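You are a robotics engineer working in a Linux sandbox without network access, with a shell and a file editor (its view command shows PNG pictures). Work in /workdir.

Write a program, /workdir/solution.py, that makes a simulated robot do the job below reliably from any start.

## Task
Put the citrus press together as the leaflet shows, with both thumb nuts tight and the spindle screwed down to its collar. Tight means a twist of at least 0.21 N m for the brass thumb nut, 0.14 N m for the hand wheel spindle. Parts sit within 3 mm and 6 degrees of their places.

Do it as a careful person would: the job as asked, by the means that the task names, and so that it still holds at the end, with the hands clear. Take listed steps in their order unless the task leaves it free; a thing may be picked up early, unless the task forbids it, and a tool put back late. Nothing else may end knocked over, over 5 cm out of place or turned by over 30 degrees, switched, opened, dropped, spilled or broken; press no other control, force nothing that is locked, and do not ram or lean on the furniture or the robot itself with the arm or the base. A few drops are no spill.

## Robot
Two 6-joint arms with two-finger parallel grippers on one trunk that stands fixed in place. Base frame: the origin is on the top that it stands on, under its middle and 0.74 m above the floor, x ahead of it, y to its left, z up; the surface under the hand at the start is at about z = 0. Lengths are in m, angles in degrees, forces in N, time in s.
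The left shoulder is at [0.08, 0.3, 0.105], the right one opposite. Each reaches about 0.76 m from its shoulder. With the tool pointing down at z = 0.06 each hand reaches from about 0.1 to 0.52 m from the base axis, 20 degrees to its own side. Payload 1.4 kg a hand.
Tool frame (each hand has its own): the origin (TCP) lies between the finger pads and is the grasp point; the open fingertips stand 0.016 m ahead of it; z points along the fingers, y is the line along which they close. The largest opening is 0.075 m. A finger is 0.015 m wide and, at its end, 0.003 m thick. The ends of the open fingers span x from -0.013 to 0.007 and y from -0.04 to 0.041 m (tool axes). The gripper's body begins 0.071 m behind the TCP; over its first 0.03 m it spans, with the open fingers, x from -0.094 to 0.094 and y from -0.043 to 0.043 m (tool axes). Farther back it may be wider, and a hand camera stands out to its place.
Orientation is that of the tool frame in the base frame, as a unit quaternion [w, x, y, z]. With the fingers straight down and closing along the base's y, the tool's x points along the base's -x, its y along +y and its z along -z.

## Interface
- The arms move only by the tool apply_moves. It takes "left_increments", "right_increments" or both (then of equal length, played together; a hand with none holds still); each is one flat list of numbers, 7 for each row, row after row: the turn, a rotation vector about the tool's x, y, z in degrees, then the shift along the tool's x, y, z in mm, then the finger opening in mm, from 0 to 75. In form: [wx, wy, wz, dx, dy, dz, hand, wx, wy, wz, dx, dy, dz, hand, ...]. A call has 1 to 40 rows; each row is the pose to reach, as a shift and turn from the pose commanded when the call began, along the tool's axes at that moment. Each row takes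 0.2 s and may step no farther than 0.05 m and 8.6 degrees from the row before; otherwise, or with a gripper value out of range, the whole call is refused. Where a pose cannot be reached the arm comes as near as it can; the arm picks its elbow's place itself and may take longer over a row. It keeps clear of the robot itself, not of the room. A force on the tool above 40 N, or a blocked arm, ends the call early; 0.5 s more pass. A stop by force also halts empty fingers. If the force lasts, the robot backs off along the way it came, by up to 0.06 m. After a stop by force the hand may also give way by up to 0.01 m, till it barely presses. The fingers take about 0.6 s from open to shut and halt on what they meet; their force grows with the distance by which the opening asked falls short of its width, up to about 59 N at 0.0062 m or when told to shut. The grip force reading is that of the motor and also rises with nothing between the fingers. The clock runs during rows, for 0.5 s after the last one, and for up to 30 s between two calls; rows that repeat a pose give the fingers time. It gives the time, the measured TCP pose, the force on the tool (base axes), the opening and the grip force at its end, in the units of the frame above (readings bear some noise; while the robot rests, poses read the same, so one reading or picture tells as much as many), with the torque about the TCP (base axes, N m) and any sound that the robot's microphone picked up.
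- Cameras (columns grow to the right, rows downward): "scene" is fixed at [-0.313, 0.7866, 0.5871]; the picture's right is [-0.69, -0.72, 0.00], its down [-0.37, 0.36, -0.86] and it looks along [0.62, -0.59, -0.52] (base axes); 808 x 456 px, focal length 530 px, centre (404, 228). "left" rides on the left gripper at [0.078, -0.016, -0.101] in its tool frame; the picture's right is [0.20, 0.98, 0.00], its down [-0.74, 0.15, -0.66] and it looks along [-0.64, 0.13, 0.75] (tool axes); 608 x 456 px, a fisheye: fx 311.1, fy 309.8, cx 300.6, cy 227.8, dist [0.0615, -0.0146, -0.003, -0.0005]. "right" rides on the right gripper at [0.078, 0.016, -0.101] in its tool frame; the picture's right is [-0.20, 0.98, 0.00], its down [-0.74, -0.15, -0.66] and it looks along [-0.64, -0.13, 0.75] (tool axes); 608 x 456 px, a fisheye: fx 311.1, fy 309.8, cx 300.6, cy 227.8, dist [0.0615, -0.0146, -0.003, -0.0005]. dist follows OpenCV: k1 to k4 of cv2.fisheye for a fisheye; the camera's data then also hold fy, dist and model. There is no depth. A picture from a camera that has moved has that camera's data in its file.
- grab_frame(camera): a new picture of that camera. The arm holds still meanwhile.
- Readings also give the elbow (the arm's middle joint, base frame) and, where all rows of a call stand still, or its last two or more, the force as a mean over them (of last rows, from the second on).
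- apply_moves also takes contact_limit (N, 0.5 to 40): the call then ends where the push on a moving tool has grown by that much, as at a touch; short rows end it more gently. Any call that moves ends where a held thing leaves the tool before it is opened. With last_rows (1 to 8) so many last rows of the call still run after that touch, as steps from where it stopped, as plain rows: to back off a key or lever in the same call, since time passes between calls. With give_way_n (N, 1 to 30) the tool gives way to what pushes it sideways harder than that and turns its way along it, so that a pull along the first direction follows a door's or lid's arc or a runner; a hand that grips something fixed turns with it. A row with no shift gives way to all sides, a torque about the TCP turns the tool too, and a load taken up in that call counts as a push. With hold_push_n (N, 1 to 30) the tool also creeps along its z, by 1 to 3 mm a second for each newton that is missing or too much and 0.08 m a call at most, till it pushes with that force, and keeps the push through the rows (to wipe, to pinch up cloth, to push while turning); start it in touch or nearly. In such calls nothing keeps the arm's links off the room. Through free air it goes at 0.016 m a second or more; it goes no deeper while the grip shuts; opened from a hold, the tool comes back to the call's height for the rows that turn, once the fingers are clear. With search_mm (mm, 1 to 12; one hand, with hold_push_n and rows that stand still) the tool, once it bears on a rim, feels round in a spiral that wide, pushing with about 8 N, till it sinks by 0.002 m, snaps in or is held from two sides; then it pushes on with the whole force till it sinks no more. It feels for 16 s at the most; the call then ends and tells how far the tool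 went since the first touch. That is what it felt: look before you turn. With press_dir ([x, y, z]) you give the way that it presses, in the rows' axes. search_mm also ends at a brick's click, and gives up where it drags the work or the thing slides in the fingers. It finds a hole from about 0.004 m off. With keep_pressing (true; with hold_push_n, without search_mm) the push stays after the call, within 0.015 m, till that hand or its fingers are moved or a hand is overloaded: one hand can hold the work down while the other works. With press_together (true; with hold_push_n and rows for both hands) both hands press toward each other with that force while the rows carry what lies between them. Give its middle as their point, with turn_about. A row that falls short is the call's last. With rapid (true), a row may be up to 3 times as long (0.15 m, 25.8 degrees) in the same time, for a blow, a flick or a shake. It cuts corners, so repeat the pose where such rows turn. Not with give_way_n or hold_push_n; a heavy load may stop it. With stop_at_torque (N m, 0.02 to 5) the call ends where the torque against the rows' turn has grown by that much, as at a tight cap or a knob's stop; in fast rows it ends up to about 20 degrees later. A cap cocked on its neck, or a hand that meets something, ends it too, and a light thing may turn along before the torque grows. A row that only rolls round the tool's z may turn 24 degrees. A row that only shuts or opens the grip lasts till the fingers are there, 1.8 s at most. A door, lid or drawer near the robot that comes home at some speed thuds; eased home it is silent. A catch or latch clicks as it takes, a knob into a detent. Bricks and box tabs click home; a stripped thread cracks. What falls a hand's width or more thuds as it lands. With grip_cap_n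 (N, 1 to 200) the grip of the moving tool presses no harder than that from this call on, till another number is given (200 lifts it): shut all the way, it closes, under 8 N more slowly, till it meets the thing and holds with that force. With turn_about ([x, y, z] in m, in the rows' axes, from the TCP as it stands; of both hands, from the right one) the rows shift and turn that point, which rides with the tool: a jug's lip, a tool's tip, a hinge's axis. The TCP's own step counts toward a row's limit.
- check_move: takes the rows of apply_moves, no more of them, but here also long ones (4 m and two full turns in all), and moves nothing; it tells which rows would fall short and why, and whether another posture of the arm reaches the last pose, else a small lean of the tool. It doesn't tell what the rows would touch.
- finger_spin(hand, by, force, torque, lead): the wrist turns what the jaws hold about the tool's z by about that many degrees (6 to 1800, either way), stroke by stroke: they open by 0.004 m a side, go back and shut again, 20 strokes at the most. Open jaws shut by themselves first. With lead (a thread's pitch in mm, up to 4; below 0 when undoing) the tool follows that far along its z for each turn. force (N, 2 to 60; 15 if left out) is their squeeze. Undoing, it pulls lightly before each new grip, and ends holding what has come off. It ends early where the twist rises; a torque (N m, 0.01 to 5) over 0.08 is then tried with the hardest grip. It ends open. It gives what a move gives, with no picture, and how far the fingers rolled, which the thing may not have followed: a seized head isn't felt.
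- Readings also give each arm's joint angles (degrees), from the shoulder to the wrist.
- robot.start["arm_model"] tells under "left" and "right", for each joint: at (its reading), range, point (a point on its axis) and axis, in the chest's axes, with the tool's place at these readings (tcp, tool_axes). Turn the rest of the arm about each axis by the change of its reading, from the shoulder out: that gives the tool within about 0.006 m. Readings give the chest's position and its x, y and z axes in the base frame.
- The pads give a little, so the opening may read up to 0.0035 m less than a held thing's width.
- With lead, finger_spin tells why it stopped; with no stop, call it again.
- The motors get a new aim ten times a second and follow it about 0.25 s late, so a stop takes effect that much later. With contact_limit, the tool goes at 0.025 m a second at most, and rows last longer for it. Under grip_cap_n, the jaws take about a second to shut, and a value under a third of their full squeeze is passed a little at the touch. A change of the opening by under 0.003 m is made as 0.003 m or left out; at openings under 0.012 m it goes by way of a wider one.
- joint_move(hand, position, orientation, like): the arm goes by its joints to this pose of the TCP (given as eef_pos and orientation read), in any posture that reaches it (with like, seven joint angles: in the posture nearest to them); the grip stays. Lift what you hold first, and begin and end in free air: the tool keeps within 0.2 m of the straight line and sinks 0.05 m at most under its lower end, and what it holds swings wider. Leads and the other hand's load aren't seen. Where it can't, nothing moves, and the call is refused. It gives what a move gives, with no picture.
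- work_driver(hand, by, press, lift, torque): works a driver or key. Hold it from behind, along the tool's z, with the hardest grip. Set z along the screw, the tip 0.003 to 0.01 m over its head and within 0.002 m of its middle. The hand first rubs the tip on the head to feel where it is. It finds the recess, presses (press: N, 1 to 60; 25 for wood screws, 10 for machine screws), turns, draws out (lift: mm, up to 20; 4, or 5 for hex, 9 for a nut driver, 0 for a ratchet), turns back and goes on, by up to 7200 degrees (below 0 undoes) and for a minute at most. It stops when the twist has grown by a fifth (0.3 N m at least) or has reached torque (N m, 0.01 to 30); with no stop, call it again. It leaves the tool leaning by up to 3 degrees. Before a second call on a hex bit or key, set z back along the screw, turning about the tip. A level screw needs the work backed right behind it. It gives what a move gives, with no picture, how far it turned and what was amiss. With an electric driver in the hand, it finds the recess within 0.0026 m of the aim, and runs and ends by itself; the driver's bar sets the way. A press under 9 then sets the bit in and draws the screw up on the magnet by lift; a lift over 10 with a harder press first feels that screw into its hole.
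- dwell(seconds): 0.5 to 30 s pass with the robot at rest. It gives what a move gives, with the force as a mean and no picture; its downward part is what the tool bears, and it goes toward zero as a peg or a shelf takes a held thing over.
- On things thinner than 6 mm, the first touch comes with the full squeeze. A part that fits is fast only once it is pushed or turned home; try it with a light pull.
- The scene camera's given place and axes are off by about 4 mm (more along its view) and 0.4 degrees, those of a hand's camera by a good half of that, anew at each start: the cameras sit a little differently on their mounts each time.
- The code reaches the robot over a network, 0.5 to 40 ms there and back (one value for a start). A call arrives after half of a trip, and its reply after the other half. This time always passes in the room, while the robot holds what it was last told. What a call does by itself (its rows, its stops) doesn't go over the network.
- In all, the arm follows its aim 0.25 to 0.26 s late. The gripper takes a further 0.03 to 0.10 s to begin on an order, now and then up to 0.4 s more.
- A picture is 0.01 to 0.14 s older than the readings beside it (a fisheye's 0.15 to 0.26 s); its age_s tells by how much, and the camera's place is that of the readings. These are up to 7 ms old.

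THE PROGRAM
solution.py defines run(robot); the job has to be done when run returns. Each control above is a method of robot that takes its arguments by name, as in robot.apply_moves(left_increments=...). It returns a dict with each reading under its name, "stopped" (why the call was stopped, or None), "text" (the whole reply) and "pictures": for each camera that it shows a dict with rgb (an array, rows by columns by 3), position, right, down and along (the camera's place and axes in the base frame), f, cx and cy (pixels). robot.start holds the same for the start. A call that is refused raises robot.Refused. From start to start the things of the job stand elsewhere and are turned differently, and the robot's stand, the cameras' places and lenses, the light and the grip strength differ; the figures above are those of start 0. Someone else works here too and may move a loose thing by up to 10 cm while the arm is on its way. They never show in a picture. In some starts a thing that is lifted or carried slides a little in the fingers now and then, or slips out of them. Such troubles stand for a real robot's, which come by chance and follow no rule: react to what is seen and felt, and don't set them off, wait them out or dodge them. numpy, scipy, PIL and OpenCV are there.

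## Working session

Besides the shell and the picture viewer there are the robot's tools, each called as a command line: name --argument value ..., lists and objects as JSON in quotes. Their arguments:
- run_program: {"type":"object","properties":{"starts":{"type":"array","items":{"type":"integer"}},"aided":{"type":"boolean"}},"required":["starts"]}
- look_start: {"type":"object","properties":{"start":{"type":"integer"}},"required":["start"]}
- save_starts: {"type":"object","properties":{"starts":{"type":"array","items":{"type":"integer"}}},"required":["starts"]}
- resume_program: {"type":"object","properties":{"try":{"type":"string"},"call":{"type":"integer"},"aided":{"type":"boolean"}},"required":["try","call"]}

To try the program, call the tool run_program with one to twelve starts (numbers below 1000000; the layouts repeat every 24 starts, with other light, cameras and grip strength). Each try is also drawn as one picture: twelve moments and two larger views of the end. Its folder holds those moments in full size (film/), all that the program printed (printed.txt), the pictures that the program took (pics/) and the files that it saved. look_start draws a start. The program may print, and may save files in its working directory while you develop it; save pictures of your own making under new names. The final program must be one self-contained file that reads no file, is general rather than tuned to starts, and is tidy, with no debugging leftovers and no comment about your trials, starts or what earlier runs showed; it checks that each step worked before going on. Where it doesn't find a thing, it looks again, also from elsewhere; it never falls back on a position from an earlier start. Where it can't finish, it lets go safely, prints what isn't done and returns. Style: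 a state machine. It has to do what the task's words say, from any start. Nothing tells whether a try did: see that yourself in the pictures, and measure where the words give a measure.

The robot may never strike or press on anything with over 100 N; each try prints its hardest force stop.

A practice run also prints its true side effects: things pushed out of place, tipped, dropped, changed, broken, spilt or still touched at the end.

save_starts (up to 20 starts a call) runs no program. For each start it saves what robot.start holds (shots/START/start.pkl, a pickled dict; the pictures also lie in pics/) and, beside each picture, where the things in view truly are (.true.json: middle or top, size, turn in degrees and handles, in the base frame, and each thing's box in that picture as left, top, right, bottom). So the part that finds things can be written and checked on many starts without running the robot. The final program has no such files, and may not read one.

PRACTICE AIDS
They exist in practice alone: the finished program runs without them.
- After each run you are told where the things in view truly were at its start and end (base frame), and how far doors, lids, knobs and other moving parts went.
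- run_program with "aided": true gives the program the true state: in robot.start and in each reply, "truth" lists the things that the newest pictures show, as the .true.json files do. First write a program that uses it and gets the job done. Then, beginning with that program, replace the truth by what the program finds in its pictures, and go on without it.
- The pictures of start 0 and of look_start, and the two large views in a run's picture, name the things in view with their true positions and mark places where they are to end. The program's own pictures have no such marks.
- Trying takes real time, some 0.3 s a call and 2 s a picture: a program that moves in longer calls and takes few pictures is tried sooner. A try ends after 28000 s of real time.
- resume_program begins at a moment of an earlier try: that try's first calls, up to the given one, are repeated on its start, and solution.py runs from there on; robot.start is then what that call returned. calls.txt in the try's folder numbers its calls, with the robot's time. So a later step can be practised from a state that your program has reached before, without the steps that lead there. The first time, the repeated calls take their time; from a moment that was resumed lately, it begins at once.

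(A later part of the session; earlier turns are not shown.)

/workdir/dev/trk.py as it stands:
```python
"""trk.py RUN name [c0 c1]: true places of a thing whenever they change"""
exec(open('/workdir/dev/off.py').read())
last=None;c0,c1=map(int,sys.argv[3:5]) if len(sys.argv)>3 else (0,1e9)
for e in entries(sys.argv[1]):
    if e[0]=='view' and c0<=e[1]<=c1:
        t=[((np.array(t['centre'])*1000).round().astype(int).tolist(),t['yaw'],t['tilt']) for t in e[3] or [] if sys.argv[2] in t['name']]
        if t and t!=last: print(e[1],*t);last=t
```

```bash
cd /workdir; sed -n 1,330p src/90_job.py
```

```text
# ---------------------------------------------------------------------------------------------
# The job
# ---------------------------------------------------------------------------------------------
GRIP_FORCE = 55
RUNNING_GRIP = 8  # N; with this grip the pads slip on a threaded part before it is tight
FELT_TWIST = 0.2  # N m; a smaller twist cannot be told from the joints' friction
ENTRY = 7.0  # a part is lined up this far above where it has to find its way in
SLIDE = (1.5, 9, 1.5, 4, 0.4, 4)  # the twist by which a part may slide between the pads
SETBACKS = 8  # so many things may go wrong in one step


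@dataclass(eq=False)
class Errand:
    """One arm taking one part from its place to its seat or, if a spot is given, to that spot."""
    thing: Thing
    arm: Arm = None
    hold: Hold = None
    start: Place = None
    spot: Place = None
    target: np.ndarray = None  # the tool pose that the hand is going to, or working at
    turned: np.ndarray = field(default_factory=shift)  # the part's turn about its own z there
    span: float = 0.0  # how far the hand can swing it clockwise from there
    grasped: np.ndarray = None  # the part's pose in the tool before it was lifted
    width: float = 0.0  # the opening with which it is held
    clear: float = 0.0  # the height to which it has to be lifted straight to be free
    watched: bool = False  # the other hand's camera looks on
    attempts: int = 0


class Job:
    """Each state is a method that returns the next state, or None at the end."""

    def __init__(self, robot):
        self.scene = Scene(robot.start)
        self.planner = Planner(self.scene)
        self.rig = Rig(robot, self.scene, self.planner)
        self.lookout = Lookout(self.scene, self.planner, self.rig)
        self.steps, self.errand, self.failed, self.setbacks = list(STEPS), None, None, 0
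        self.board_dragged = False

    def run(self, state):
        while state and self.setbacks < 2 * SETBACKS:
            try:
                state = state()
            except Setback as setback:
                print(f'{state.__name__}: {setback}')
                self.failed, self.setbacks, state = state.__name__, self.setbacks + 1, self.recover
        print('Not done: ' + ', '.join(step.kind.name for step in self.steps) if self.steps else 'The press is put together.')

    # --- getting to know the table ---

    def get_up(self):
        for arm in self.scene.arms:
            self.rig.rise(arm)
        return self.find_base

    def find_base(self):
        """Find the base, the leaflet and the wall, keeping within the room that is known to be free."""
        scene, lookout = self.scene, self.lookout
        leaflet, = scene.all(LEAFLET)
        for _ in range(6):
            known = len(lookout.views)
            lookout.near = None if leaflet.pose is None else carry(leaflet.pose, [(40, -150, 0)])[0]
            lookout.sweep(scene.arms[::-1] if known else scene.arms, 4 if leaflet.pose is None else 2)
            if scene.base.pose is not None:
                scene.calibrate(lookout.views[known:])
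            elif not scene.detect_base(lookout.views):
                continue
            if scene.detect_wall(lookout.views):
                self.planner.floor, lookout.near = SLEEVE_TOPS, None
                lookout.study_base(scene.arms[::-1], 3)
                return self.find_parts
        raise Setback('the base or the leaflet is not to be seen')

    def find_parts(self):
        scene, lookout = self.scene, self.lookout
        for _ in range(4):
            lookout.sweep(scene.arms, 3)
            overhead = Overhead(scene, lookout.views)
            scene.walls = scene.wall_behind(*scene.all(LEAFLET), overhead)
            lookout.recognise(overhead)
            if not lookout.missing():
                break
        return self.choose

    def search(self):
        """Look for the part that is needed next, from new places each time: on the table, and on its seat."""
        scene, lookout, kind = self.scene, self.lookout, self.steps[0].kind
        self.planner.floor = SLEEVE_TOPS
        arms = sorted(scene.arms, key=lambda arm: length(arm.tool()[:3, 3] - lookout.near))
        for attempt in range(6):
            lookout.sweep([arms[attempt % 2]], 3)
            lookout.recognise(Overhead(scene, lookout.views))
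            missing = [thing for thing in lookout.missing() if thing.kind is kind]
            if attempt and missing and missing[0].dropped and self.inspect(missing[0], self.seat().world):
                self.errand = Errand(missing[0])
                return self.check
            for thing in missing:
                thing.dropped |= attempt > 1
            if not lookout.missing() or attempt and self.candidates():
                return self.choose
        raise Setback(f'the {kind.name} is not to be found')

    def candidates(self):
        """The parts that could be used for the next step."""
        return [thing for thing in self.scene.known() if thing.kind is self.steps[0].kind and not thing.fitted]

    def lose(self, things):
        """Forget where these things are, and look for them again."""
        print(f'Looking again for the {things[0].name}.')
        self.lookout.begin(things[0].world()[:3, 3])
        self.errand, self.setbacks = None, self.setbacks + 1
        for thing in things:
            thing.pose = thing.holder = None
        return self.search

    def observe(self, arm, thing, *spreads, frame=None, least=None):
        """Take a picture to find a thing that may have shifted, and measure the rest. Returns as `refit`."""
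        scene, view = self.scene, self.rig.look(arm)
        found = scene.refit(view, thing, spreads, frame, least)
        base = scene.measure(view, [other for other in scene.known() if other is not thing]).get(scene.base)
        if base and base.count > 80 and base.agreement < BASE.agreement:
            scene.refit(view, scene.base, [(0, 0, 4, 12, 12, 0), (0, 0, 12, 60, 60, 0)], least=0.42)
        return found

    # --- taking a part ---

    def seat(self):
        step, base = self.steps[0], self.scene.base
        return Place(base.world() @ step.seat, step.narrows[0] + ENTRY - step.seat[Z, 3], base, step.thread is not None)

    def goal(self):
        return self.errand.spot or self.seat()

    def place_of(self, thing):
        """Where a thing is; one that is in the press comes out the way it went in."""
        world, seat = thing.world(), self.seat()
        return Place(world, max(seat.rise - (world - seat.world)[Z, 3], 10) if thing.holder else LIFT, thing.holder)

    def choose(self):
        """Plan the next errand."""
        self.errand, self.planner.floor = None, CRUISE
        if not self.steps or self.setbacks >= SETBACKS:
            return self.finish
        planner, seat, things = self.planner, self.seat(), self.candidates()
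        things = [thing for thing in things if thing.holder] or things
        if not things:
            self.lookout.begin(seat.world[:3, 3])
            return self.search
        if seat.threaded and things[0].holder:
            self.errand = Errand(things[0])
            return self.take_up
        if plan := planner.fetch({thing: self.place_of(thing) for thing in things}, seat):
            thing, arm, hold, spot = plan
            self.errand = Errand(thing, arm, hold, self.place_of(thing), spot)
            return self.reach
        planner.shunned = []
        if things[0].holder:
            raise Setback(f'no hand can take the {things[0].name} out again')
        board, = self.scene.all(BOARD)
        idle = board.pose is not None and not self.board_dragged and all(each.fitted for each in self.scene.all(SLEEVE))
        if self.setbacks and idle and (plan := planner.drag(things[0])):
            self.errand = Errand(board, *plan[:2], self.place_of(board), plan[2])
            return self.reach
        return self.lose(things[:1] + [other for other in self.scene.known() if other.kind.holds and not other.holder
                                       and 0 < length((other.pose - things[0].pose)[:2, 3]) < 150])

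    def approach(self, hold, tools, ease, rise):
        """Take the hand to above the easiest of the tool poses to which there is a way. Returns its index."""
        errand, rig = self.errand, self.rig
        arm, thing = errand.arm, errand.thing
        rig.park(self.scene.other(arm))
        for index, lane in self.planner.accesses(arm, thing, hold, tools, ease, rise):
            errand.target, errand.turned = tools[index], thing.kind.turns()[index]
            way = lane + [shift(z=rise) @ tools[index]]
            if rig.travel(arm, arm.solve(way[0]), None if arm.load else gape(hold.width)):
                rig.glide(arm, way[1:])
                return index
        self.planner.shunned += [(arm, tool) for tool in tools[::1 + len(tools) // 8]]
        raise Setback(f'the {arm.name} hand finds no way there for the {thing.name}')

    def still_there(self, least=None):
        """Measure the part that is to be taken, as it may have been moved. Returns False if it is gone."""
        thing, world = self.errand.thing, self.errand.thing.world()
        leaning = world[Z, Z] < 0.99
        frame = shift(*carry(world, [thing.kind.patch])[0]) @ turn(Z, heading(world[:3, Z]))
        spread = (0, 4 * leaning, 6 * (leaning or thing.kind.period > 0), 8, 8, 0)
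        return self.observe(self.errand.arm, thing, spread, frame=frame, least=least) is not False or thing.holder is not None

    def reach(self):
        """Put the open fingers round the part, and see that it is still there."""
        errand, rig, planner = self.errand, self.rig, self.planner
        arm, thing, hold, rise = errand.arm, errand.thing, errand.hold, errand.start.rise
        (tools,), (ease,) = planner.options(arm, thing, thing.world(), rise, [hold])
        self.approach(hold, tools, ease, rise)
        for _ in range(3):
            if not self.still_there():
                self.withdraw(arm, thing)
                return self.lose([thing])
            tool = thing.world() @ errand.turned @ hold.tool
            if planner.clearance(arm, arm.solve(shift(z=[0, rise]) @ tool), gape(hold.width), ignore=[thing]).min() < -1.5:
                raise Setback(f'there is no room for the hand at the {thing.name}')
            rig.settle(arm, shift(z=rise) @ tool, [(0, 0, 0)], 2.5)
            opening = planner.widest(arm, tool, rise, thing, hold.width)
            rig.glide(arm, [tool], 8, grip=opening if abs(opening - arm.grip) > 3 else None)
            if self.still_there(0.2):  # less of it shows between the fingers
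                target = thing.world() @ errand.turned @ hold.tool
                if length((target - tool)[:3, 3]) < 3.5 and rig.settle(arm, target, [(0, 0, 10)], 1.4, 0.7) < 3.5:
                    return self.grasp
            rig.glide(arm, [shift(z=rise) @ tool], 10)
        raise Setback(f'the fingers do not get round the {thing.name}')

    def grasp(self):
        errand, rig, scene = self.errand, self.rig, self.scene
        arm, thing, hold = errand.arm, errand.thing, errand.hold
        rig.shut(arm, GRIP_FORCE)
        dbg('  gripped', thing.name, round(arm.opening, 1), 'of', hold.width)
        if not max(hold.width - 5, 1) < arm.opening < hold.width + 3:
            raise Setback(f'the fingers have not closed on the {thing.name} as they should')
        tool, world = arm.tool(), thing.world()
        aside = carry(inverse(tool) @ world @ errand.turned, [hold.tool[:3, 3]])[0, Y]
        scene.put(thing, tool @ shift(y=-aside) @ inverse(tool) @ world, arm, [1.5, 2, 1.5, 1, 0.4, 1], tool @ shift(z=9))
        scene.loosen(thing, [0, 0, 3 * bool(thing.kind.period), 0, 0, 0])
        arm.load, errand.grasped, errand.width = thing, thing.pose, arm.opening
        errand.start.world, errand.clear = world, world[Z, 3] + errand.start.rise
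        if thing.kind is BOARD:  # it is slid along the table
            self.board_dragged = True
            return self.set_down
        rig.glide(arm, [shift(z=rise) @ tool for rise in (errand.start.rise / 3, errand.start.rise)], 8)
        return self.deliver

    def holding(self):
        return self.errand.arm.opening > max(self.errand.width - 6, 1)

    def see_load(self):
        """See that the part is still in the hand, and measure it there, as it may have slid."""
        arm, thing = self.errand.arm, self.errand.thing
        if not self.holding():
            raise Setback(f'the {thing.name} is not in the hand')
        found = self.observe(arm, thing, SLIDE, (3, 25, 3, 8, 0.4, 8), frame=arm.tool() @ shift(z=9), least=0.24)
        dbg('  in hand', found, twist_of(thing.pose @ inverse(self.errand.grasped)).round(1))
        if found is False and not self.errand.spot:
            raise Setback(f'the {thing.name} does not show where it should in the hand')

    # --- setting it down ---

    def present_hold(self):
        """How the part is held; on the table, one that has sagged in the fingers comes to lie as it was taken."""
        errand = self.errand
        return Hold(inverse(errand.grasped if errand.spot else errand.thing.pose), errand.hold.width, 0)

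    def tool_for(self, height):
        """The tool pose that has the part so high above its goal."""
        return shift(z=height) @ self.goal().world @ self.errand.turned @ self.present_hold().tool

    def height(self):
        """How far the part is above its seat."""
        return (self.errand.thing.world() - self.seat().world)[Z, 3]

    def key_points(self):
        """The points of the part, in its own axes, that must be in line."""
        return [(POST, 0, 0), (-POST, 0, 0)] if self.errand.thing.kind.period else [(0, 0, 0)]

    def deliver(self):
        """Take the part to above its goal."""
        self.see_load()
        errand, goal, hold = self.errand, self.goal(), self.present_hold()
        errand.clear = 0
        (tools,), (ease,) = self.planner.placings(errand.arm, errand.thing, goal, [hold])
        index = self.approach(hold, tools, ease, goal.rise)
        errand.clear = goal.world[Z, 3] + goal.rise
        if goal.threaded:
            errand.span = self.planner.swings(errand.arm, errand.thing, goal.world, goal.rise, [hold])[1][0, index]
        return self.set_down if errand.spot else self.line_up

    def set_down(self):
        if not self.holding():
            raise Setback(f'the {self.errand.thing.name} is not in the hand')
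        self.rig.glide(self.errand.arm, [self.tool_for(0)], 6, push=0)
        return self.release

    def watch(self, points):
        """Have the free hand's camera look at some points, across the line of sight of the working one's."""
        errand, planner, seat = self.errand, self.planner, self.seat()
        arm, watcher = errand.arm, self.scene.other(errand.arm)
        above, swung = self.tool_for(seat.rise), seat.world @ turn(Z, -np.linspace(0, errand.span, 4)) @ inverse(seat.world)
        tools = [self.tool_for(0), self.tool_for(seat.rise / 2), shift(z=25) @ above, *(swung[1:] @ above)[:3 * seat.threaded]]
        arm.ahead = [q for q in arm.solve(np.array(tools)) if arm.leeway(q) > 0]
        sight, q = np.mean(points, 0) - (arm.tool() @ arm.mount)[:3, 3], None
        for distances in ((130, 230), (230, 400)):
            if q is None:
                q = planner.viewpoint(watcher, points, distances, [sight], (5, 55), [errand.thing, self.scene.base])
        arm.ahead = []
        return q is not None and self.rig.travel(watcher, q, OPEN)

    def line_up(self):
        """Bring the part right over its way in, as seen by both hands' cameras."""
        errand, rig, scene = self.errand, self.rig, self.scene
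        arm, thing, rise, play = errand.arm, errand.thing, self.seat().rise, self.steps[0].play
        if play < 2.5 and not errand.watched:
            errand.watched = self.watch(np.vstack([carry(thing.world(), self.key_points()) + [0, 0, z] for z in (-12, 0, 12)]))
        tolerance = max(0.7, 0.35 * play)
        for rounds in range(3):
            self.see_load()
            if errand.watched:
                self.observe(scene.other(arm), thing, (0.5, 3, 0.5, 2, 0.3, 2), frame=arm.tool() @ shift(z=9))
            points = carry(thing.pose, self.key_points())
            miss = length((carry(arm.tool(), points) - carry(self.tool_for(rise), points)) * [1, 1, 0.3]).max()
            dbg('  miss', round(miss, 2), 'sd', np.sqrt(np.diag(scene.doubt(thing, (0, 0, 0), scene.base))).round(2))
            rig.settle(arm, self.tool_for(rise), points, tolerance)
            if miss < tolerance + 0.8 + 0.5 * rounds:
                break
        return self.lower

    def sink(self, height, slack=2.0):
        """Lower the part to a height above its seat, jiggling it under a light push if it catches.

        Once it has been jiggled, it may stay above that height by the slack.
        """
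        errand, rig = self.errand, self.rig
        arm, thing = errand.arm, errand.thing
        for radius in (0, 1.2, 2.2, 3.2):
            if radius:
                share = np.linspace(0, 1, 21)[1:]
                around, size = 5 * np.pi * share, radius * np.minimum(1, 3 * np.minimum(share, 1 - share))
                centre = shift(*thing.world()[:3, 3])
                swing = turn(Z, 0.6 * size * np.sin(around * 0.6) * bool(thing.kind.period))
                sway = shift(size * np.cos(around), size * np.sin(around)) @ centre @ swing @ inverse(centre)
                rig.glide(arm, sway @ self.tool_for(self.height()), 3, push=2 + radius / 2)
            if not radius or self.height() > height + 2:
```

```bash
cd /workdir; sed -n 330,640p src/90_job.py
```

```text
            if not radius or self.height() > height + 2:
                rig.glide(arm, [self.tool_for(height)], 3 if self.height() - height < 30 else 8, push=min(radius, 1))
            dbg('  sink', height, 'radius', radius, '->', round(self.height(), 2), (thing.world() - self.goal().world)[:2, 3])
            if not self.holding():
                raise Setback(f'the {thing.name} is not in the hand')
            if self.height() < height + (max(slack, 2) if radius else 2):
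                return
        raise Setback(f'the {thing.name} does not go down')

    def lower(self):
        """Lower the part through each of its narrows, and then onto its seat or its thread."""
        errand, step = self.errand, self.steps[0]
        entered = np.array(step.narrows) - step.seat[Z, 3] - 5
        for height in entered[entered > 4]:
            self.sink(height)
        if step.thread:
            return self.start_thread
        if not step.loose:
            self.sink(0, min(entered[-1], 10))
            return self.release
        self.sink(4)
        if not errand.watched:
            self.see_load()
        self.rig.settle(errand.arm, self.tool_for(2), carry(errand.thing.pose, [(0, 0, 0)]), 0.6)
        dbg('  hover', (errand.thing.world() - self.goal().world)[:3, 3])
        if self.height() > 3.5:
            self.sink(0, 4)
        return self.release

    def release(self):
        errand, rig, scene = self.errand, self.rig, self.scene
        arm, thing, goal = errand.arm, errand.thing, self.goal()
        free = (1, 1, 0) if self.steps[0].loose else (0, 0, goal.threaded)
        world = shift(*(thing.world() - goal.world)[:3, 3] * free) @ goal.world @ errand.turned
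        rig.open(arm, gape(errand.hold.width))
        arm.load = None
        if goal.holder:
            scene.put(thing, world, goal.holder, [0.7, 0.7, 0.2 * bool(thing.kind.period), 0.7, 0.7, 0.7])
            scene.loosen(scene.base, [0, 0, 0.05, 0.15, 0.15, 0])
        else:
            scene.put(thing, world, None, [0.02, 0.02, 2, 2, 2, 0.5])
        self.withdraw(arm, thing)
        return self.choose if errand.spot else self.check

    def withdraw(self, arm, thing):
        """Take the open hand straight up off a part, and on to where it has room."""
        if arm.opening < gape(self.errand.hold.width) - 4:
            raise Setback(f'the {arm.name} hand has not let go of the {thing.name}')
        tool, planner = arm.tool(), self.planner
        top = load_balls(thing, thing.world())[:, Z].max()
        lifted = shift(z=np.arange(6, max(top + 28 - tool[Z, 3], 19), 6)) @ tool
        for _ in range(2):
            gaps = planner.clearance(arm, arm.solve(lifted), arm.opening, ignore=[thing])
            for pose in lifted[np.minimum.accumulate(gaps) > np.clip(gaps[0] - 2, -10, 0)][::-1]:
                lane = planner.lane(arm, pose, arm.opening, alone=False)
                if lane is not None:
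                    self.rig.glide(arm, [pose] + lane, 12)
                    return
            self.rig.park(self.scene.other(arm))
        self.rig.glide(arm, [tool @ shift(z=-40)], 10)

    # --- threads ---

    def swing(self, start, end, lift=0.0, pace=8.0, **manner):
        """Swing the hand round the thread, between two angles clockwise of where its strokes begin.

        Returns whether the twist ended the swing.
        """
        errand, pitch = self.errand, self.steps[0].thread.pitch
        arm, shares = errand.arm, easing(int(abs(end - start) / pace + 0.99) or 1)
        heights = self.height() - pitch * shares * max(end - start, 0) / 360
        heights = np.maximum(heights, 0) + lift * np.minimum(1, 5 * np.minimum(shares, 1 - shares))
        poses = shift(z=heights) @ self.seat().world @ errand.turned @ turn(Z, -start - shares * (end - start))
        cut = self.rig.lead(arm, poses @ (self.present_hold() if arm.load else errand.hold).tool, **manner) or ''
        if cut and 'the torque grew' not in cut and 'left the tool' not in cut:
            raise Setback(f'the {arm.name} arm was stopped ({cut})')
        return 'the torque grew' in cut

    def swung(self):
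        """How far clockwise of the strokes' beginning the hand is."""
        errand = self.errand
        return -twist_of(errand.arm.tool() @ inverse(self.seat().world @ errand.turned @ errand.hold.tool))[Z]

    def stroke_start(self):
        errand = self.errand
        return shift(z=max(self.height(), 0)) @ self.seat().world @ errand.turned @ errand.hold.tool

    def swing_back(self):
        """Open the fingers, and take them back round the part to where a stroke begins."""
        errand, opening = self.errand, gape(self.errand.hold.width + SWING_ROOM)
        for _ in range(3):
            if self.swung() > 6 or errand.arm.opening < opening - 4:
                self.swing(self.swung(), 0, lift=2 * (self.swung() > 6), grip=opening)
        if all(self.rig.settle(errand.arm, self.stroke_start(), [(0, 0, 9)], 2, 1.2) > 4.5 for _ in range(2)):
            raise Setback(f'the fingers do not come to rest round the {errand.thing.name}')

    def start_thread(self):
        """Push the part onto its thread and give it a first turn."""
        errand = self.errand
        for _ in range(4):
            height = self.height()
            self.rig.glide(errand.arm, [self.tool_for(height - 1)], 3, push=3)
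            dbg('  push', round(self.height(), 2))
            if self.height() > height - 1.5:
                break
        self.swing(0, errand.span, pace=5, push=3)
        dbg('  started', errand.span, round(self.height(), 2))
        return self.release

    def take_up(self):
        """Put the hand that can swing farthest round a part that sits on its thread."""
        errand, seat = self.errand, self.seat()
        plan = self.planner.best_swing(errand.thing, seat)
        if not plan:
            self.planner.shunned = []
            raise Setback(f'no hand can turn the {errand.thing.name}')
        errand.arm, errand.hold, tools, spans = plan
        index = self.approach(errand.hold, tools, spans - spans.max() + 20, min(self.height() + 20, seat.rise))
        errand.span = spans[index]
        dbg('  swing', errand.arm.name, 'tilt %.0f' % angle_between(errand.hold.tool[:3, 2], -np.eye(3)[2]), errand.span)
        self.see_thread()
        self.rig.glide(errand.arm, [self.stroke_start()], 6, grip=gape(errand.hold.width + SWING_ROOM))
        self.swing_back()
        return self.screw

    def see_thread(self):
        """Measure how far down its thread the part is."""
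        thing = self.errand.thing
        self.scene.put(thing, shift(z=self.height()) @ self.seat().world, self.scene.base, [0.3, 0.3, 0, 0.3, 0.3, 0.2])
        if self.observe(self.errand.arm, thing, (1, 1, 0, 0, 0, 6)) is False:
            raise Setback(f'the {thing.name} does not show on its thread')

    def screw(self):
        """Run the part down stroke by stroke, and see that it sinks."""
        errand, pitch = self.errand, self.steps[0].thread.pitch
        arm, thing, advance = errand.arm, errand.thing, pitch * errand.span / 360
        pushes, stalls, misses = 0 if errand.attempts else 2, 0, 0
        while stalls < 4:
            height = self.height()
            needed = max(int((height + 0.3) / advance) + 1, 3 if errand.attempts or stalls else 1)
            for stroke in range(min(needed, 5)):
                push = 1.5 * (1 + stalls) * (stroke < pushes)
                self.swing(0, errand.span, push=push, grip=0, grip_cap_n=RUNNING_GRIP + 3 * push)
                dbg('  stroke %.1f' % self.height(), 'open %.1f' % arm.opening, 'swung %.0f' % self.swung(), 'Tz %.2f' % self.twist())
                if arm.opening > errand.hold.width - 6:
                    thing.pose = shift(z=-np.clip(pitch * self.swung() / 360, 0, max(self.height(), 0))) @ thing.pose
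                elif (misses := misses + 1) > 2:
                    raise Setback(f'the fingers do not hold the {thing.name}')
                self.swing_back()
            self.see_thread()
            dbg('  height %.2f' % self.height(), 'of %.2f' % (height - min(needed, 5) * advance), tr(thing.name))
            stalled = height - self.height() < 0.4 * min(needed, 5) * advance
            if self.height() < 2.5 and (needed <= 5 or stalled):
                return self.tighten
            pushes, stalls = (5, stalls + 1) if stalled else (0, 0)
        raise Setback(f'the {thing.name} does not go down its thread')

    def twist(self):
        """The torque (N m) about the thread that the hand reads."""
        arm = self.errand.arm
        return (arm.torque + np.cross((arm.tool() - self.seat().world)[:3, 3] / 1000, arm.force))[Z]

    def tighten(self):
        """Turn the part slowly with a firm grip, till its twist is felt in two strokes running."""
        errand, thread = self.errand, self.steps[0].thread
        span, manner, firm = min(errand.span, 45), dict(pace=2, push=0, relax=False), []
        self.swing(0, span, **manner)
        friction = self.twist()
        self.swing_back()
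        while len(firm) < 2 or firm[-1] != firm[-2] and len(firm) < 6:
            self.rig.shut(errand.arm, thread.grip)
            if errand.arm.opening < errand.hold.width - 6:
                raise Setback(f'the fingers have lost the {errand.thing.name}')
            stopped = self.swing(0, span, stop_at_torque=4 * thread.twist, **manner)
            firm.append(stopped or self.twist() - friction > max(thread.twist, FELT_TWIST))
            dbg('  tighten', stopped, 'swung %.0f' % self.swung(), 'Tz %.2f - %.2f' % (self.twist(), friction), 'grip', self.rig.robot.last[errand.arm.name + '_gripper_force'])
            self.swing_back()
            dbg('   ', tr(errand.thing.name) if self.rig.look(errand.arm) else '')
        errand.attempts += 1
        # A part that has stayed down through several rounds of strokes is as tight as the firm grip makes it.
        if not all(firm[-2:]) and errand.attempts < 4:
            return self.screw
        errand.thing.tight = True
        self.withdraw(errand.arm, errand.thing)
        return self.check

    # --- checking and putting right ---

    def inspect(self, thing, world):
        """Look from two sides for a part at about that pose in the press. Returns whether it is there."""
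        scene, before, sights = self.scene, (thing.pose, thing.holder), []
        scene.put(thing, world, scene.base, np.full(6, 0.2))
        points = carry(world, load_balls(thing, shift())[::3, :3])
        for arm in sorted(scene.arms, key=lambda arm: length((arm.tool() - world)[:3, 3])) * 2:
            q = self.planner.viewpoint(arm, points, (140, 280), sights, (8, 45), [thing])
            if q is not None and self.rig.travel(arm, q, OPEN):
                if self.observe(arm, thing, self.seat_spread(0.2 if sights else 1)):
                    sights.append(world[:3, 3] - (arm.tool() @ arm.mount)[:3, 3])
            if len(sights) == 2:
                break
        if not sights:
            thing.pose, thing.holder = before
        return bool(sights)

    def seat_spread(self, share=1.0):
        """How far off its seat a part may have come to rest."""
        step = self.steps[0]
        return share * np.array([2, 4, 1, 2, 2, 8] if step.kind.period else [2, 2, 0, 4, 4, 12 if step.thread else 6])

    def sits(self):
        """Whether the part is on its seat or, if it is yet to be tightened, on its thread."""
        thing, step = self.errand.thing, self.steps[0]
        points = carry(inverse(step.seat) @ thing.pose, self.key_points())
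        rise, aside = points[:, Z].max(), length(points.mean(0)[:2])
        dbg('  sits rise %.1f aside %.1f' % (rise, aside), 'tilt %.1f' % angle_between(thing.pose[:3, Z], np.eye(3)[Z]), tr(thing.name, 0.03))
        highest = 2.5 if not step.thread else 3 if thing.tight else step.narrows[0] - step.seat[Z, 3]
        return -6 < rise < highest and aside < (2.3 + 0.4 * self.setbacks if step.loose else 5.5)

    def check(self):
        """See that the part sits as it should; if it does not, the step is done again."""
        errand, scene, step = self.errand, self.scene, self.steps[0]
        thing, world = errand.thing, errand.thing.world()
        arms = scene.arms if errand.watched else [errand.arm] if errand.arm else []
        found = False
        for arm in sorted(arms, key=lambda arm: arm is errand.arm):
            found = self.observe(arm, thing, self.seat_spread(0.2 if found else 1)) or found
        if arms and not (found and self.sits()) and not self.inspect(thing, world):
            thing.dropped, thing.tight = True, False
            return self.lose([thing])
        if not self.sits():
            thing.tight = False
            raise Setback(f'the {thing.name} does not sit as it should')
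        if thing.tight or not step.thread:
            thing.fitted, self.planner.shunned, self.setbacks = True, [], 0
            self.steps.pop(0)
        return self.choose

    def recover(self):
        """After a setback: get the hand free, and see what has become of the part."""
        errand, rig = self.errand, self.rig
        if not self.scene.wall_found:
            return self.find_base if self.setbacks < SETBACKS else None
        if not errand or not errand.arm:
            return self.choose
        arm, thing = errand.arm, errand.thing
        errand.watched = False
        rig.park(self.scene.other(arm))
        if arm.load and self.holding():
            return self.retreat
        if self.failed != 'check':
            self.shun()
        dropped, arm.load = arm.load, None
        if dropped:
            self.scene.put(thing, thing.world(), None, np.zeros(6))
        rig.open(arm, max(arm.opening, gape(errand.hold.width)))
        if self.failed != 'check' and length((arm.tool() - thing.world())[:3, 3]) < thing.kind.shape.size + 60:
            self.withdraw(arm, thing)
        thing.dropped, self.errand = thing.dropped or bool(dropped), None
        return self.lose([thing]) if dropped else self.choose

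    def shun(self):
        if self.errand.target is not None:
            self.planner.shunned.append((self.errand.arm, self.errand.target))

    def retreat(self):
        """With the part still in the hand: let it go where it is safe, or else lift it clear for a new attempt."""
        errand = self.errand
        arm, lift = errand.arm, errand.clear - errand.thing.world()[Z, 3]
        errand.attempts += 1
        if errand.attempts > 1 or self.failed == 'grasp':
            self.shun()
        if errand.thing.kind is BOARD:
            errand.spot = Place(errand.thing.world())
            return self.release
        if self.failed == 'grasp':
            errand.spot, errand.turned = errand.start, shift()
            return self.set_down
        if self.failed in ('start_thread', 'release') or self.failed == 'retreat' and lift > ENTRY + 3:
            return self.release
        if self.failed == 'lower':  # it was not where it was thought to be
            self.scene.loosen(errand.thing, SLIDE, arm.tool() @ shift(z=9))
            errand.thing.agreement = 1.0
        if lift > 0 and self.failed != 'retreat':
            self.rig.glide(arm, [shift(z=lift) @ arm.tool()], 8)
        again = errand.attempts < (2 if self.failed == 'deliver' else 3) and self.setbacks < SETBACKS
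        return self.deliver if again and not errand.spot else self.set_aside

    def set_aside(self):
        """Pick a spot on the table for a part that the hand cannot fit as it holds it."""
        errand = self.errand
        hold = Hold(inverse(errand.grasped), errand.hold.width, 0)
        for spot in [*self.planner.spots(errand.thing), errand.start]:
            (tools,), (ease,) = self.planner.placings(errand.arm, errand.thing, spot, [hold])
            if spot is errand.start or any(self.planner.accesses(errand.arm, errand.thing, hold, tools, ease - 20, spot.rise)):
                errand.spot = spot
                return self.deliver

    def finish(self):
        for arm in self.scene.arms:
            self.rig.park(arm)


def run(robot):
    job = Job(robot)
    job.run(job.get_up)
```

```bash
cd /workdir; cat dev/st.py dev/lays.py dev/hooks.py dev/boarddet.py; cat dev/off.py | head -120
```

```text
"""helpers: job snapshot at a state"""
exec(open('/workdir/dev/off.py').read())
def job_at(run,call,name=None):
    out=None
    for e in entries(run):
        if e[0]=='start': st=e[1]
        if e[0]=='state' and e[1]<=call and (name is None or e[2]==name): out=e
    job=_loads(zlib.decompress(out[3]));job.scene.fixtures=Scene(st).fixtures
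    job.__dict__.setdefault('board_dragged', False); job.planner.__dict__.setdefault('link_margin', 5.)
    job.steps=STEPS[len(STEPS)-len(job.steps):]
    print('at',out[1],out[2]);return job
def dbg(*a): print(*a)
def layout(sc):
    for t in sc.known(): w=t.world();print('  %-10s'%t.name,w[:3,3].round(),'yaw %.0f'%heading(w[:3,X] if w[2,2]>.7 else w[:3,Z]),'in' if t.holder else '')
    print('  wall',sc.walls if sc.wall_found else None,'feet',[a.foot[:3,3].round() for a in sc.arms])
exec(open('/workdir/dev/st.py').read())
LAY=pickle.load(open('/workdir/dev/layouts.pkl','rb'))
def scene_of(s,upto=0):
    T,sp=LAY[s];sc=Scene(start_of(s));seed(sc,T);lf=sc.things[1];turned=abs(heading(lf.pose[:3,1]))>25
    a=np.radians(-45 if turned else 0);n=np.array([np.cos(a),np.sin(a),0]);sc.walls=np.array([[*n,n@lf.pose[:3,3]+106]]);sc.wall_found=True
    t=[t for t in T if 'spindle' in t['name']][0];h=heading(sp[:3,Z]) if s!=14 else 170
    P=turn(Z,h)@(SPINDLE.rests[0] if t['tilt']<76 else shift(z=13.5)@turn(Y,81));P[:2,3]+=np.array(t['centre'][:2])*1000-carry(P,[SPINDLE.shape.middle])[0,:2];sc.all(SPINDLE)[0].pose=P
    pl=Planner(sc);pl.floor=CRUISE
    for a in sc.arms: a.read=a.aim=a.reading_for(HIGH+[35*a.side,0,0,0,0,0])
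    for step in STEPS[:upto]:
        th=[t for t in sc.all(step.kind) if not t.fitted][0];sc.put(th,sc.base.pose@step.seat,sc.base,[0]*6);th.fitted=True
    return sc,pl
def seat_of(sc,step): return Place(sc.base.pose@step.seat,step.narrows[0]-step.seat[2,3]+7,sc.base,step.thread is not None)
def tilt_of(h): return int(round(angle_between(h.tool[:3,2],-np.eye(3)[2])))


# ===== DEV HOOKS =====
import pickle, io, time, os, sys, zlib, traceback
np.set_printoptions(precision=2, linewidth=200, suppress=True)
_G = globals()
def _named():
    out = {}
    for k, v in _G.items():
        if isinstance(v, (Kind, Shape)) or (isinstance(v, type) and v.__module__ == Kind.__module__): out[id(v)] = k
    return out
class _P(pickle.Pickler):
    def __init__(s, f): super().__init__(f); s.named = _named()
    def persistent_id(s, o):
        if isinstance(o, _Robot): return 'robot'
        if isinstance(o, type): return None
        return s.named.get(id(o))
    def reducer_override(s, o):
        if isinstance(o, type) and id(o) in s.named: return eval, (s.named[id(o)], _Glob())
        return NotImplemented
class _Glob: pass
def _dumps(o):
    f = io.BytesIO(); named = _named()
    class P(pickle.Pickler):
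        def persistent_id(s, x):
            if isinstance(x, _Robot): return 'robot'
            return named.get(id(x))
        def reducer_override(s, x):
            if not isinstance(x, type) and id(type(x)) in named and hasattr(x, '__dict__') and not isinstance(x, BaseException):
                d = dict(x.__dict__)
                if isinstance(x, View): d['rgb'] = cv2.imencode('.png', x.rgb)[1] if _KEEP_RGB[0] else None
                if isinstance(x, Scene): d.pop('fixtures')
                return object.__new__, (type(x),), d
            return NotImplemented
    P(f, 4).dump(o)
    return f.getvalue()
_KEEP_RGB = [True]
def _loads(b, robot=None):
    class U(pickle.Unpickler):
        def persistent_load(s, k): return robot if k == 'robot' else _G[k]
    return U(io.BytesIO(b)).load()
class _Robot:
    def __init__(s, r, calls=0): s.r = r; s.start = r.start; s.Refused = r.Refused; s.calls = calls; s.last = r.start; s.truth = r.start.get('truth'); s.t = r.start.get('time_s', 0)
    def __getattr__(s, n):
        def f(**k):
            if s.t > CAP[0]: raise _Stop('time')
            s.calls += 1
            rep = getattr(s.r, n)(**k)
            if n != 'grab_frame': s.last = rep
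            if rep.get('truth'): s.truth = rep['truth']
            s.t = rep.get('time_s', s.t)
            _log(('call', s.calls, n, k, {a: b for a, b in rep.items() if a not in ('pictures', 'text', 'truth')}, rep['text'] if rep.get('stopped') or 'sound' in str(list(rep)) else None))
            return rep
        return f
def _log(e):
    with open('log.pkl', 'ab') as f: pickle.dump(e, f)
def dbg(*a):
    with open('dbg.txt', 'a') as f: print(f'[{_R[0].calls} {_R[0].t:.0f}s]' if _R[0] else '', *a, file=f)
_R = [None]
_look = Rig.look
def _look_logged(self, arm):
    v = _look(self, arm); v.call = self.robot.calls
    _KEEP_RGB[0] = True
    _log(('view', self.robot.calls, zlib.compress(_dumps((self.scene, v)), 1), self.robot.truth))
    return v
Rig.look = _look_logged
def _truth_errors(job):
    T = _R[0].truth or []
    names = {'press base': BASE, 'steel juice cup': CUP, 'yellow pulp sieve': SIEVE, 'funnel cradle': CRADLE, 'press funnel': FUNNEL, 'orange reamer cone': CONE, 'press dome': DOME, 'green yoke': YOKE, 'long black sleeve': SLEEVE, 'hand wheel spindle': SPINDLE, 'brass thumb nut': NUT, 'beech peg board': BOARD, 'leaflet': LEAFLET}
    e = job.errand
    if not e or e.thing.pose is None: return ''
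    c = [np.array(t['centre']) * 1000 - carry(e.thing.world(), [e.thing.kind.shape.middle])[0] for t in T if names.get(t['name']) is e.thing.kind]
    b = [np.array(t['centre']) * 1000 - carry(job.scene.base.world(), [BASE.shape.middle])[0] for t in T if t['name'] == 'press base']
    if b: job._off = b[0]
    return (min(c, key=length) - getattr(job, '_off', 0)).round(1) if c else ''
class _Stop(Exception): pass
def _wrap(name):
    method = getattr(Job, name)
    def state(self):
        _KEEP_RGB[0] = name in ('find_base', 'find_parts', 'search')
        views = self.lookout.views
        if not _KEEP_RGB[0]: self.lookout.views = []
        _log(('state', _R[0].calls, name, zlib.compress(_dumps(self), 1)))
        self.lookout.views = views
        e = self.errand
        dbg(name, *((e.thing.name, e.arm.name, 'tilt %.0f' % angle_between(e.hold.tool[:3, 2], -np.eye(3)[2]), 'w', e.hold.width, 'relay' * (e.spot is not None)) if e and name == 'reach' else ()), 'cpu %.0f' % time.process_time())
        if name in STOP_AT or name == 'choose' and len(self.steps) <= LEFT[0]: raise _Stop(name)
        return method(self)
    state.__name__ = name
    setattr(Job, name, state)
STOP_AT, LEFT, CAP = [], [-1], [2300]
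for _n in 'get_up find_base find_parts search choose reach grasp deliver set_down line_up lower release start_thread take_up screw tighten check recover retreat set_aside finish'.split():
    if hasattr(Job, _n): _wrap(_n)
_measure = Scene.measure
def _measure_logged(self, view, things=None):
    o = _measure(self, view, things)
    if sys._getframe(1).f_code.co_name not in ('try_out',):
        dbg('    see', getattr(view, 'call', ''), view.arm.name[0], ' '.join('%s:%.2f' % (t.name[:4], s.agreement) for t, s in o.items()))
    return o
Scene.measure = _measure_logged
_print = print
def print(*a, **k):
    _print(*a, **k)
    if 'file' not in k: dbg('PRINT', *a)
def tr(name, z=.1):
    return [(np.round(np.array(t['centre']) * 1000).astype(int).tolist(), t['yaw'], t['tilt']) for t in _R[0].truth or [] if name in t['name'] and t['centre'][2] > z]
RESUME = None
def run(robot):
    if RESUME:
        ent = []
        with open(f'/workdir/runs/{RESUME[0]}/log.pkl', 'rb') as f:
            while True:
                try: e = pickle.load(f)
                except EOFError: break
                if e[0] == 'start': start = e[1]
                if e[0] == 'state' and e[1] == RESUME[1]: ent.append(e)
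        e = ent[0] if len(RESUME) < 3 else ([x for x in ent if x[2] == RESUME[2]] or ent)[-1]
        robot = _R[0] = _Robot(robot, e[1]); _log(('start', start))
        job = _loads(zlib.decompress(e[3]), robot); job.scene.fixtures = Scene(start).fixtures
        for v in job.lookout.views: v.rgb = cv2.imdecode(v.rgb, 1)
        def same(h, kind): return next((x for x in kind.holds if np.allclose(x.tool, h.tool)), h)
        job.__dict__.setdefault('board_dragged', False); job.planner.__dict__.setdefault('link_margin', 5.)
        job.steps = STEPS[len(STEPS) - len(job.steps):] if job.steps else []
        state = getattr(job, RESUME[2] if len(RESUME) > 2 else e[2])
    else:
        robot = _R[0] = _Robot(robot); _log(('start', dict(robot.start)))
        job = Job(robot); state = job.get_up
    try: job.run(state)
    except _Stop as stop: _print('DEV STOP', stop)
    finally: job.lookout.views = []; _log(('state', robot.calls, 'end', zlib.compress(_dumps(job), 1))); _print('time', round(robot.t), 'cpu', round(time.process_time()), 'left', [s.kind.name for s in job.steps][:2])
exec(open('/workdir/dev/st.py').read())
full=BOARD.shape;bare=Shape(*full.solids[:2])
for run in sys.argv[1:]:
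    V=[];job=None
    for e in entries(run):
        if e[0]=='start': st=e[1]
        if e[0]=='view': V.append(snap(e,st)[1])
        if e[0]=='state' and e[2]=='choose':
            job=_loads(zlib.decompress(e[3]));break
    sc=job.scene;sc.fixtures=Scene(st).fixtures
    for v in V: v.arm=sc.arms[v.arm.side<0];v.lens=v.arm.lens
    b=sc.all(BOARD)[0];p0=b.pose
    for t in sc.things[2:]: t.pose=None
    oh=Overhead(sc,V);s0=sc.state();out=[]
    for sh in (bare,full):
        BOARD.shape=sh;sc.restore(s0)
        ok=sc.detect(b,oh);out.append((ok,round(b.agreement,2),twist_of(inverse(p0)@b.pose)[2:5].round(1) if ok else None))
    print(run,out,flush=True)
"""offline helpers: load the src library and replay recorded pictures"""
import pickle,glob,sys,time,numpy as np,cv2
sys.path.insert(0,'/workdir/dev')
for f in sorted(glob.glob('/workdir/src/*.py')): exec(compile(open(f).read(),f,'exec'))
np.set_printoptions(precision=2,linewidth=220,suppress=True)
NAMES={'press base':BASE,'steel juice cup':CUP,'yellow pulp sieve':SIEVE,'funnel cradle':CRADLE,'press funnel':FUNNEL,'orange reamer cone':CONE,'press dome':DOME,'green yoke':YOKE,'long black sleeve':SLEEVE,'hand wheel spindle':SPINDLE,'brass thumb nut':NUT,'beech peg board':BOARD,'leaflet':LEAFLET}
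def true_pose(t):
    k=NAMES[t['name']];c=np.array(t['centre'])*1000
    return shift(*c)@turn(Z,t['yaw'])@turn(Y,t['tilt'])@shift(z=-t['size'][2]*500)
def old_views(run,scene):
    import lib0
    L=pickle.load(open(f'/workdir/runs/{run}/log.pkl','rb'));V=[];arms={a.name:a for a in scene.arms}
    for e in L:
        if e[0]=='move':
            for a in scene.arms: a.take(e[4])
            arms[e[1]].aim=lib0.ik(e[1],e[2],e[3])
        if e[0]=='pic':
            p=dict(e[3]);p['rgb']=cv2.imdecode(p['png'],1)[:,:,::-1].copy();v=View(p,arms[e[1]],scene.other(arms[e[1]]));v.truth=e[5];v.tag=e[2];V.append(v)
    return V
def start_of(s): return pickle.load(open(f'/workdir/shots/{s}/start.pkl','rb'))
def overlay(scene,v,k=2,things=None,flip=True):
    im=cv2.resize((255*(v.rgb[:,:,::-1]/255.)**.75).astype(np.uint8),None,fx=k,fy=k,interpolation=cv2.INTER_CUBIC)
    for t in things or scene.known():
        w=t.world();P,_=scene.visible_edges(v,t,w)
        for u in v.lens.pixels(carry(inverse(v.camera())@w,P)):
            u=((u+.5)*k).astype(int);im[u[1]-(k>2):u[1]+1,u[0]-(k>2):u[0]+1]=(0,0,255) if t.kind.colour not in('orange',) else (255,0,0)
    return cv2.rotate(im,cv2.ROTATE_180) if flip else im
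def grid(ims,n,path='/tmp/a.png'):
    h=max(i.shape[0] for i in ims);w=max(i.shape[1] for i in ims)
    ims=[cv2.copyMakeBorder(i,0,h-i.shape[0],0,w-i.shape[1],cv2.BORDER_CONSTANT) for i in ims]
    while len(ims)%n: ims.append(np.zeros_like(ims[0]))
    cv2.imwrite(path,np.vstack([np.hstack(ims[i:i+n]) for i in range(0,len(ims),n)]))
def seed(scene,T,noise=0):
    used=set()
    for t in T:
        if t['name'] not in NAMES: continue
        th=[x for x in scene.all(NAMES[t['name']]) if x not in used][0];used.add(th)
        th.true=true_pose(t);scene.put(th,shift(*RANDOM.normal(size=2)*noise)@th.true,None,[.02,.02,3*bool(th.kind.period),3+noise,3+noise,.1] if th.kind is not SPINDLE else [2,2,3,3,3,1])
import zlib,io
_hk=open('/workdir/dev/hooks.py').read()
exec(_hk[:_hk.index('class _Robot')].replace("_G = globals()","_G = globals()\nclass _Robot: pass"))
def entries(run):
    with open(f'/workdir/runs/{run}/log.pkl','rb') as f:
        while 1:
            try: yield pickle.load(f)
            except EOFError: return
def snap(e,start):
    sc,v=_loads(zlib.decompress(e[2]));sc.fixtures=Scene(start).fixtures;v.rgb=cv2.imdecode(v.rgb,1);v.truth=e[3];return sc,v
def views_of(run):
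    """fresh scene + all views of a run, bound to it"""
    V=[]
    for e in entries(run):
        if e[0]=='start': st=e[1];sc=Scene(st)
        if e[0]=='view':
            _,v=snap(e,st);v.arm=sc.arms[v.arm.side<0];v.lens=v.arm.lens;v.arm_balls=getattr(v,'arm_balls',None) or v.other_arm;V.append(v)
    T={(t['name'],tuple(t['centre'])):t for t in st.get('truth',[])+[t for v in V for t in v.truth or []]}
    return sc,V,list(T.values()),st
def why(sc,arm,q,opening,ignore=(),load=()):
    c,r=arm.balls(q,opening,load);c=c[0];n0=len(load);out=[((c[:,2]-r)[30+n0:-4].min(),'floor',(c[:,2]-r)[30+n0:-4].argmin()+30+n0)]
    for n,(sh,p) in [('fix',f) for f in sc.fixtures]+[(t.name,(t.kind.shape,t.world())) for t in sc.known() if t not in ignore]:
        g=sh.gap(carry(inverse(p),c));g=(g-r)[:-4 if n=='fix' else None];out.append((g.min(),n,g.argmin()))
    g=(sc.walls[:,3]-c@sc.walls[:,:3].T).min(1)-r;g=np.minimum(g,6+14*g/SILL);out.append((g.min(),'wall',g.argmin()))
    out.append((2*arm.body_gap(q)[0]-15,'body',0))
    return [(round(g),n,int(i)-n0,c[i].round().astype(int).tolist()) for g,n,i in sorted(out)[:2]]
```

```bash
cd /workdir; cat runs/022_start54/printed.txt | head -40; tail -60 runs/022_start54/dbg.txt | cut -c1-200; python3 dev/trk.py 022_start54 cup | head -30
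```

```text
Looking again for the cup.
Looking again for the cup.
Looking again for the cup.
Looking again for the cup.
Looking again for the cup.
Looking again for the cup.
Looking again for the cup.
Looking again for the cup.
Not done: cup, sieve, cradle, funnel, cone, dome, sleeve, sleeve, yoke, nut, nut, spindle
time 268 cpu 40 left ['cup', 'sieve']
[4 9s] find_base cpu 1
[22 41s]     see 11 l base:0.61
[22 41s]     see 9 l base:0.62
[22 41s]     see 13 l base:0.72
[22 41s]     see 7 l base:0.72
[22 41s]     see 22 r base:0.53
[22 41s]     see 20 r base:0.56
[22 41s]     see 16 r base:0.63
[22 41s]     see 18 r base:0.53
[31 66s]     see 31 l base:0.68
[31 66s]     see 29 l base:0.72
[31 66s]     see 24 r base:0.52
[31 66s]     see 26 r base:0.60
[34 76s]     see 34 r base:0.58
[36 80s]     see 36 r base:0.55
[38 84s]     see 38 r base:0.56
[41 97s]     see 41 l base:0.48
[43 100s]     see 43 l base:0.52
[45 104s]     see 45 l base:0.62
[45 104s] find_parts cpu 13
[58 142s] choose cpu 24
[58 142s] reach cup left tilt 10 w 56  cpu 24
[61 156s]     see 61 l cup:0.69
[61 156s]     see 61 l cup:0.70
[61 156s]     see 61 l cup:0.70
[61 156s]     see 61 l base:0.56 leaf:0.79 yoke:0.73 siev:0.77 crad:0.67
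[64 162s]     see 64 l cup:0.03
[64 162s]     see 64 l cup:0.05
[64 162s]     see 64 l cup:0.03
[64 162s]     see 64 l base:0.48 leaf:0.90
[66 165s]     see 66 l cup:0.03
[66 165s]     see 66 l cup:0.07
[66 165s]     see 66 l cup:0.07
[66 165s]     see 66 l base:0.56 leaf:0.77 siev:0.84 crad:0.64
[67 167s] PRINT Looking again for the cup.
[67 167s] search cpu 25
[73 176s] choose cpu 27
[73 176s] PRINT Looking again for the cup.
[73 176s] search cpu 27
[79 187s] choose cpu 28
[79 187s] PRINT Looking again for the cup.
[79 187s] search cpu 28
[86 207s] choose cpu 30
[86 207s] PRINT Looking again for the cup.
[86 207s] search cpu 30
[92 221s] choose cpu 32
[92 221s] PRINT Looking again for the cup.
[92 221s] search cpu 32
[98 235s] choose cpu 34
[98 235s] PRINT Looking again for the cup.
[98 235s] search cpu 34
[104 246s] choose cpu 36
[104 246s] PRINT Looking again for the cup.
[104 246s] search cpu 36
[110 254s] choose cpu 38
[110 254s] PRINT Looking again for the cup.
[110 254s] search cpu 38
[116 263s] choose cpu 40
[116 263s] finish cpu 40
[117 268s] PRINT Not done: cup, sieve, cradle, funnel, cone, dome, sleeve, sleeve, yoke, nut, nut, spindle
7 ([174, 331, 25], -154.0, 0)
64 ([139, 270, 25], -149.0, 0)
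```

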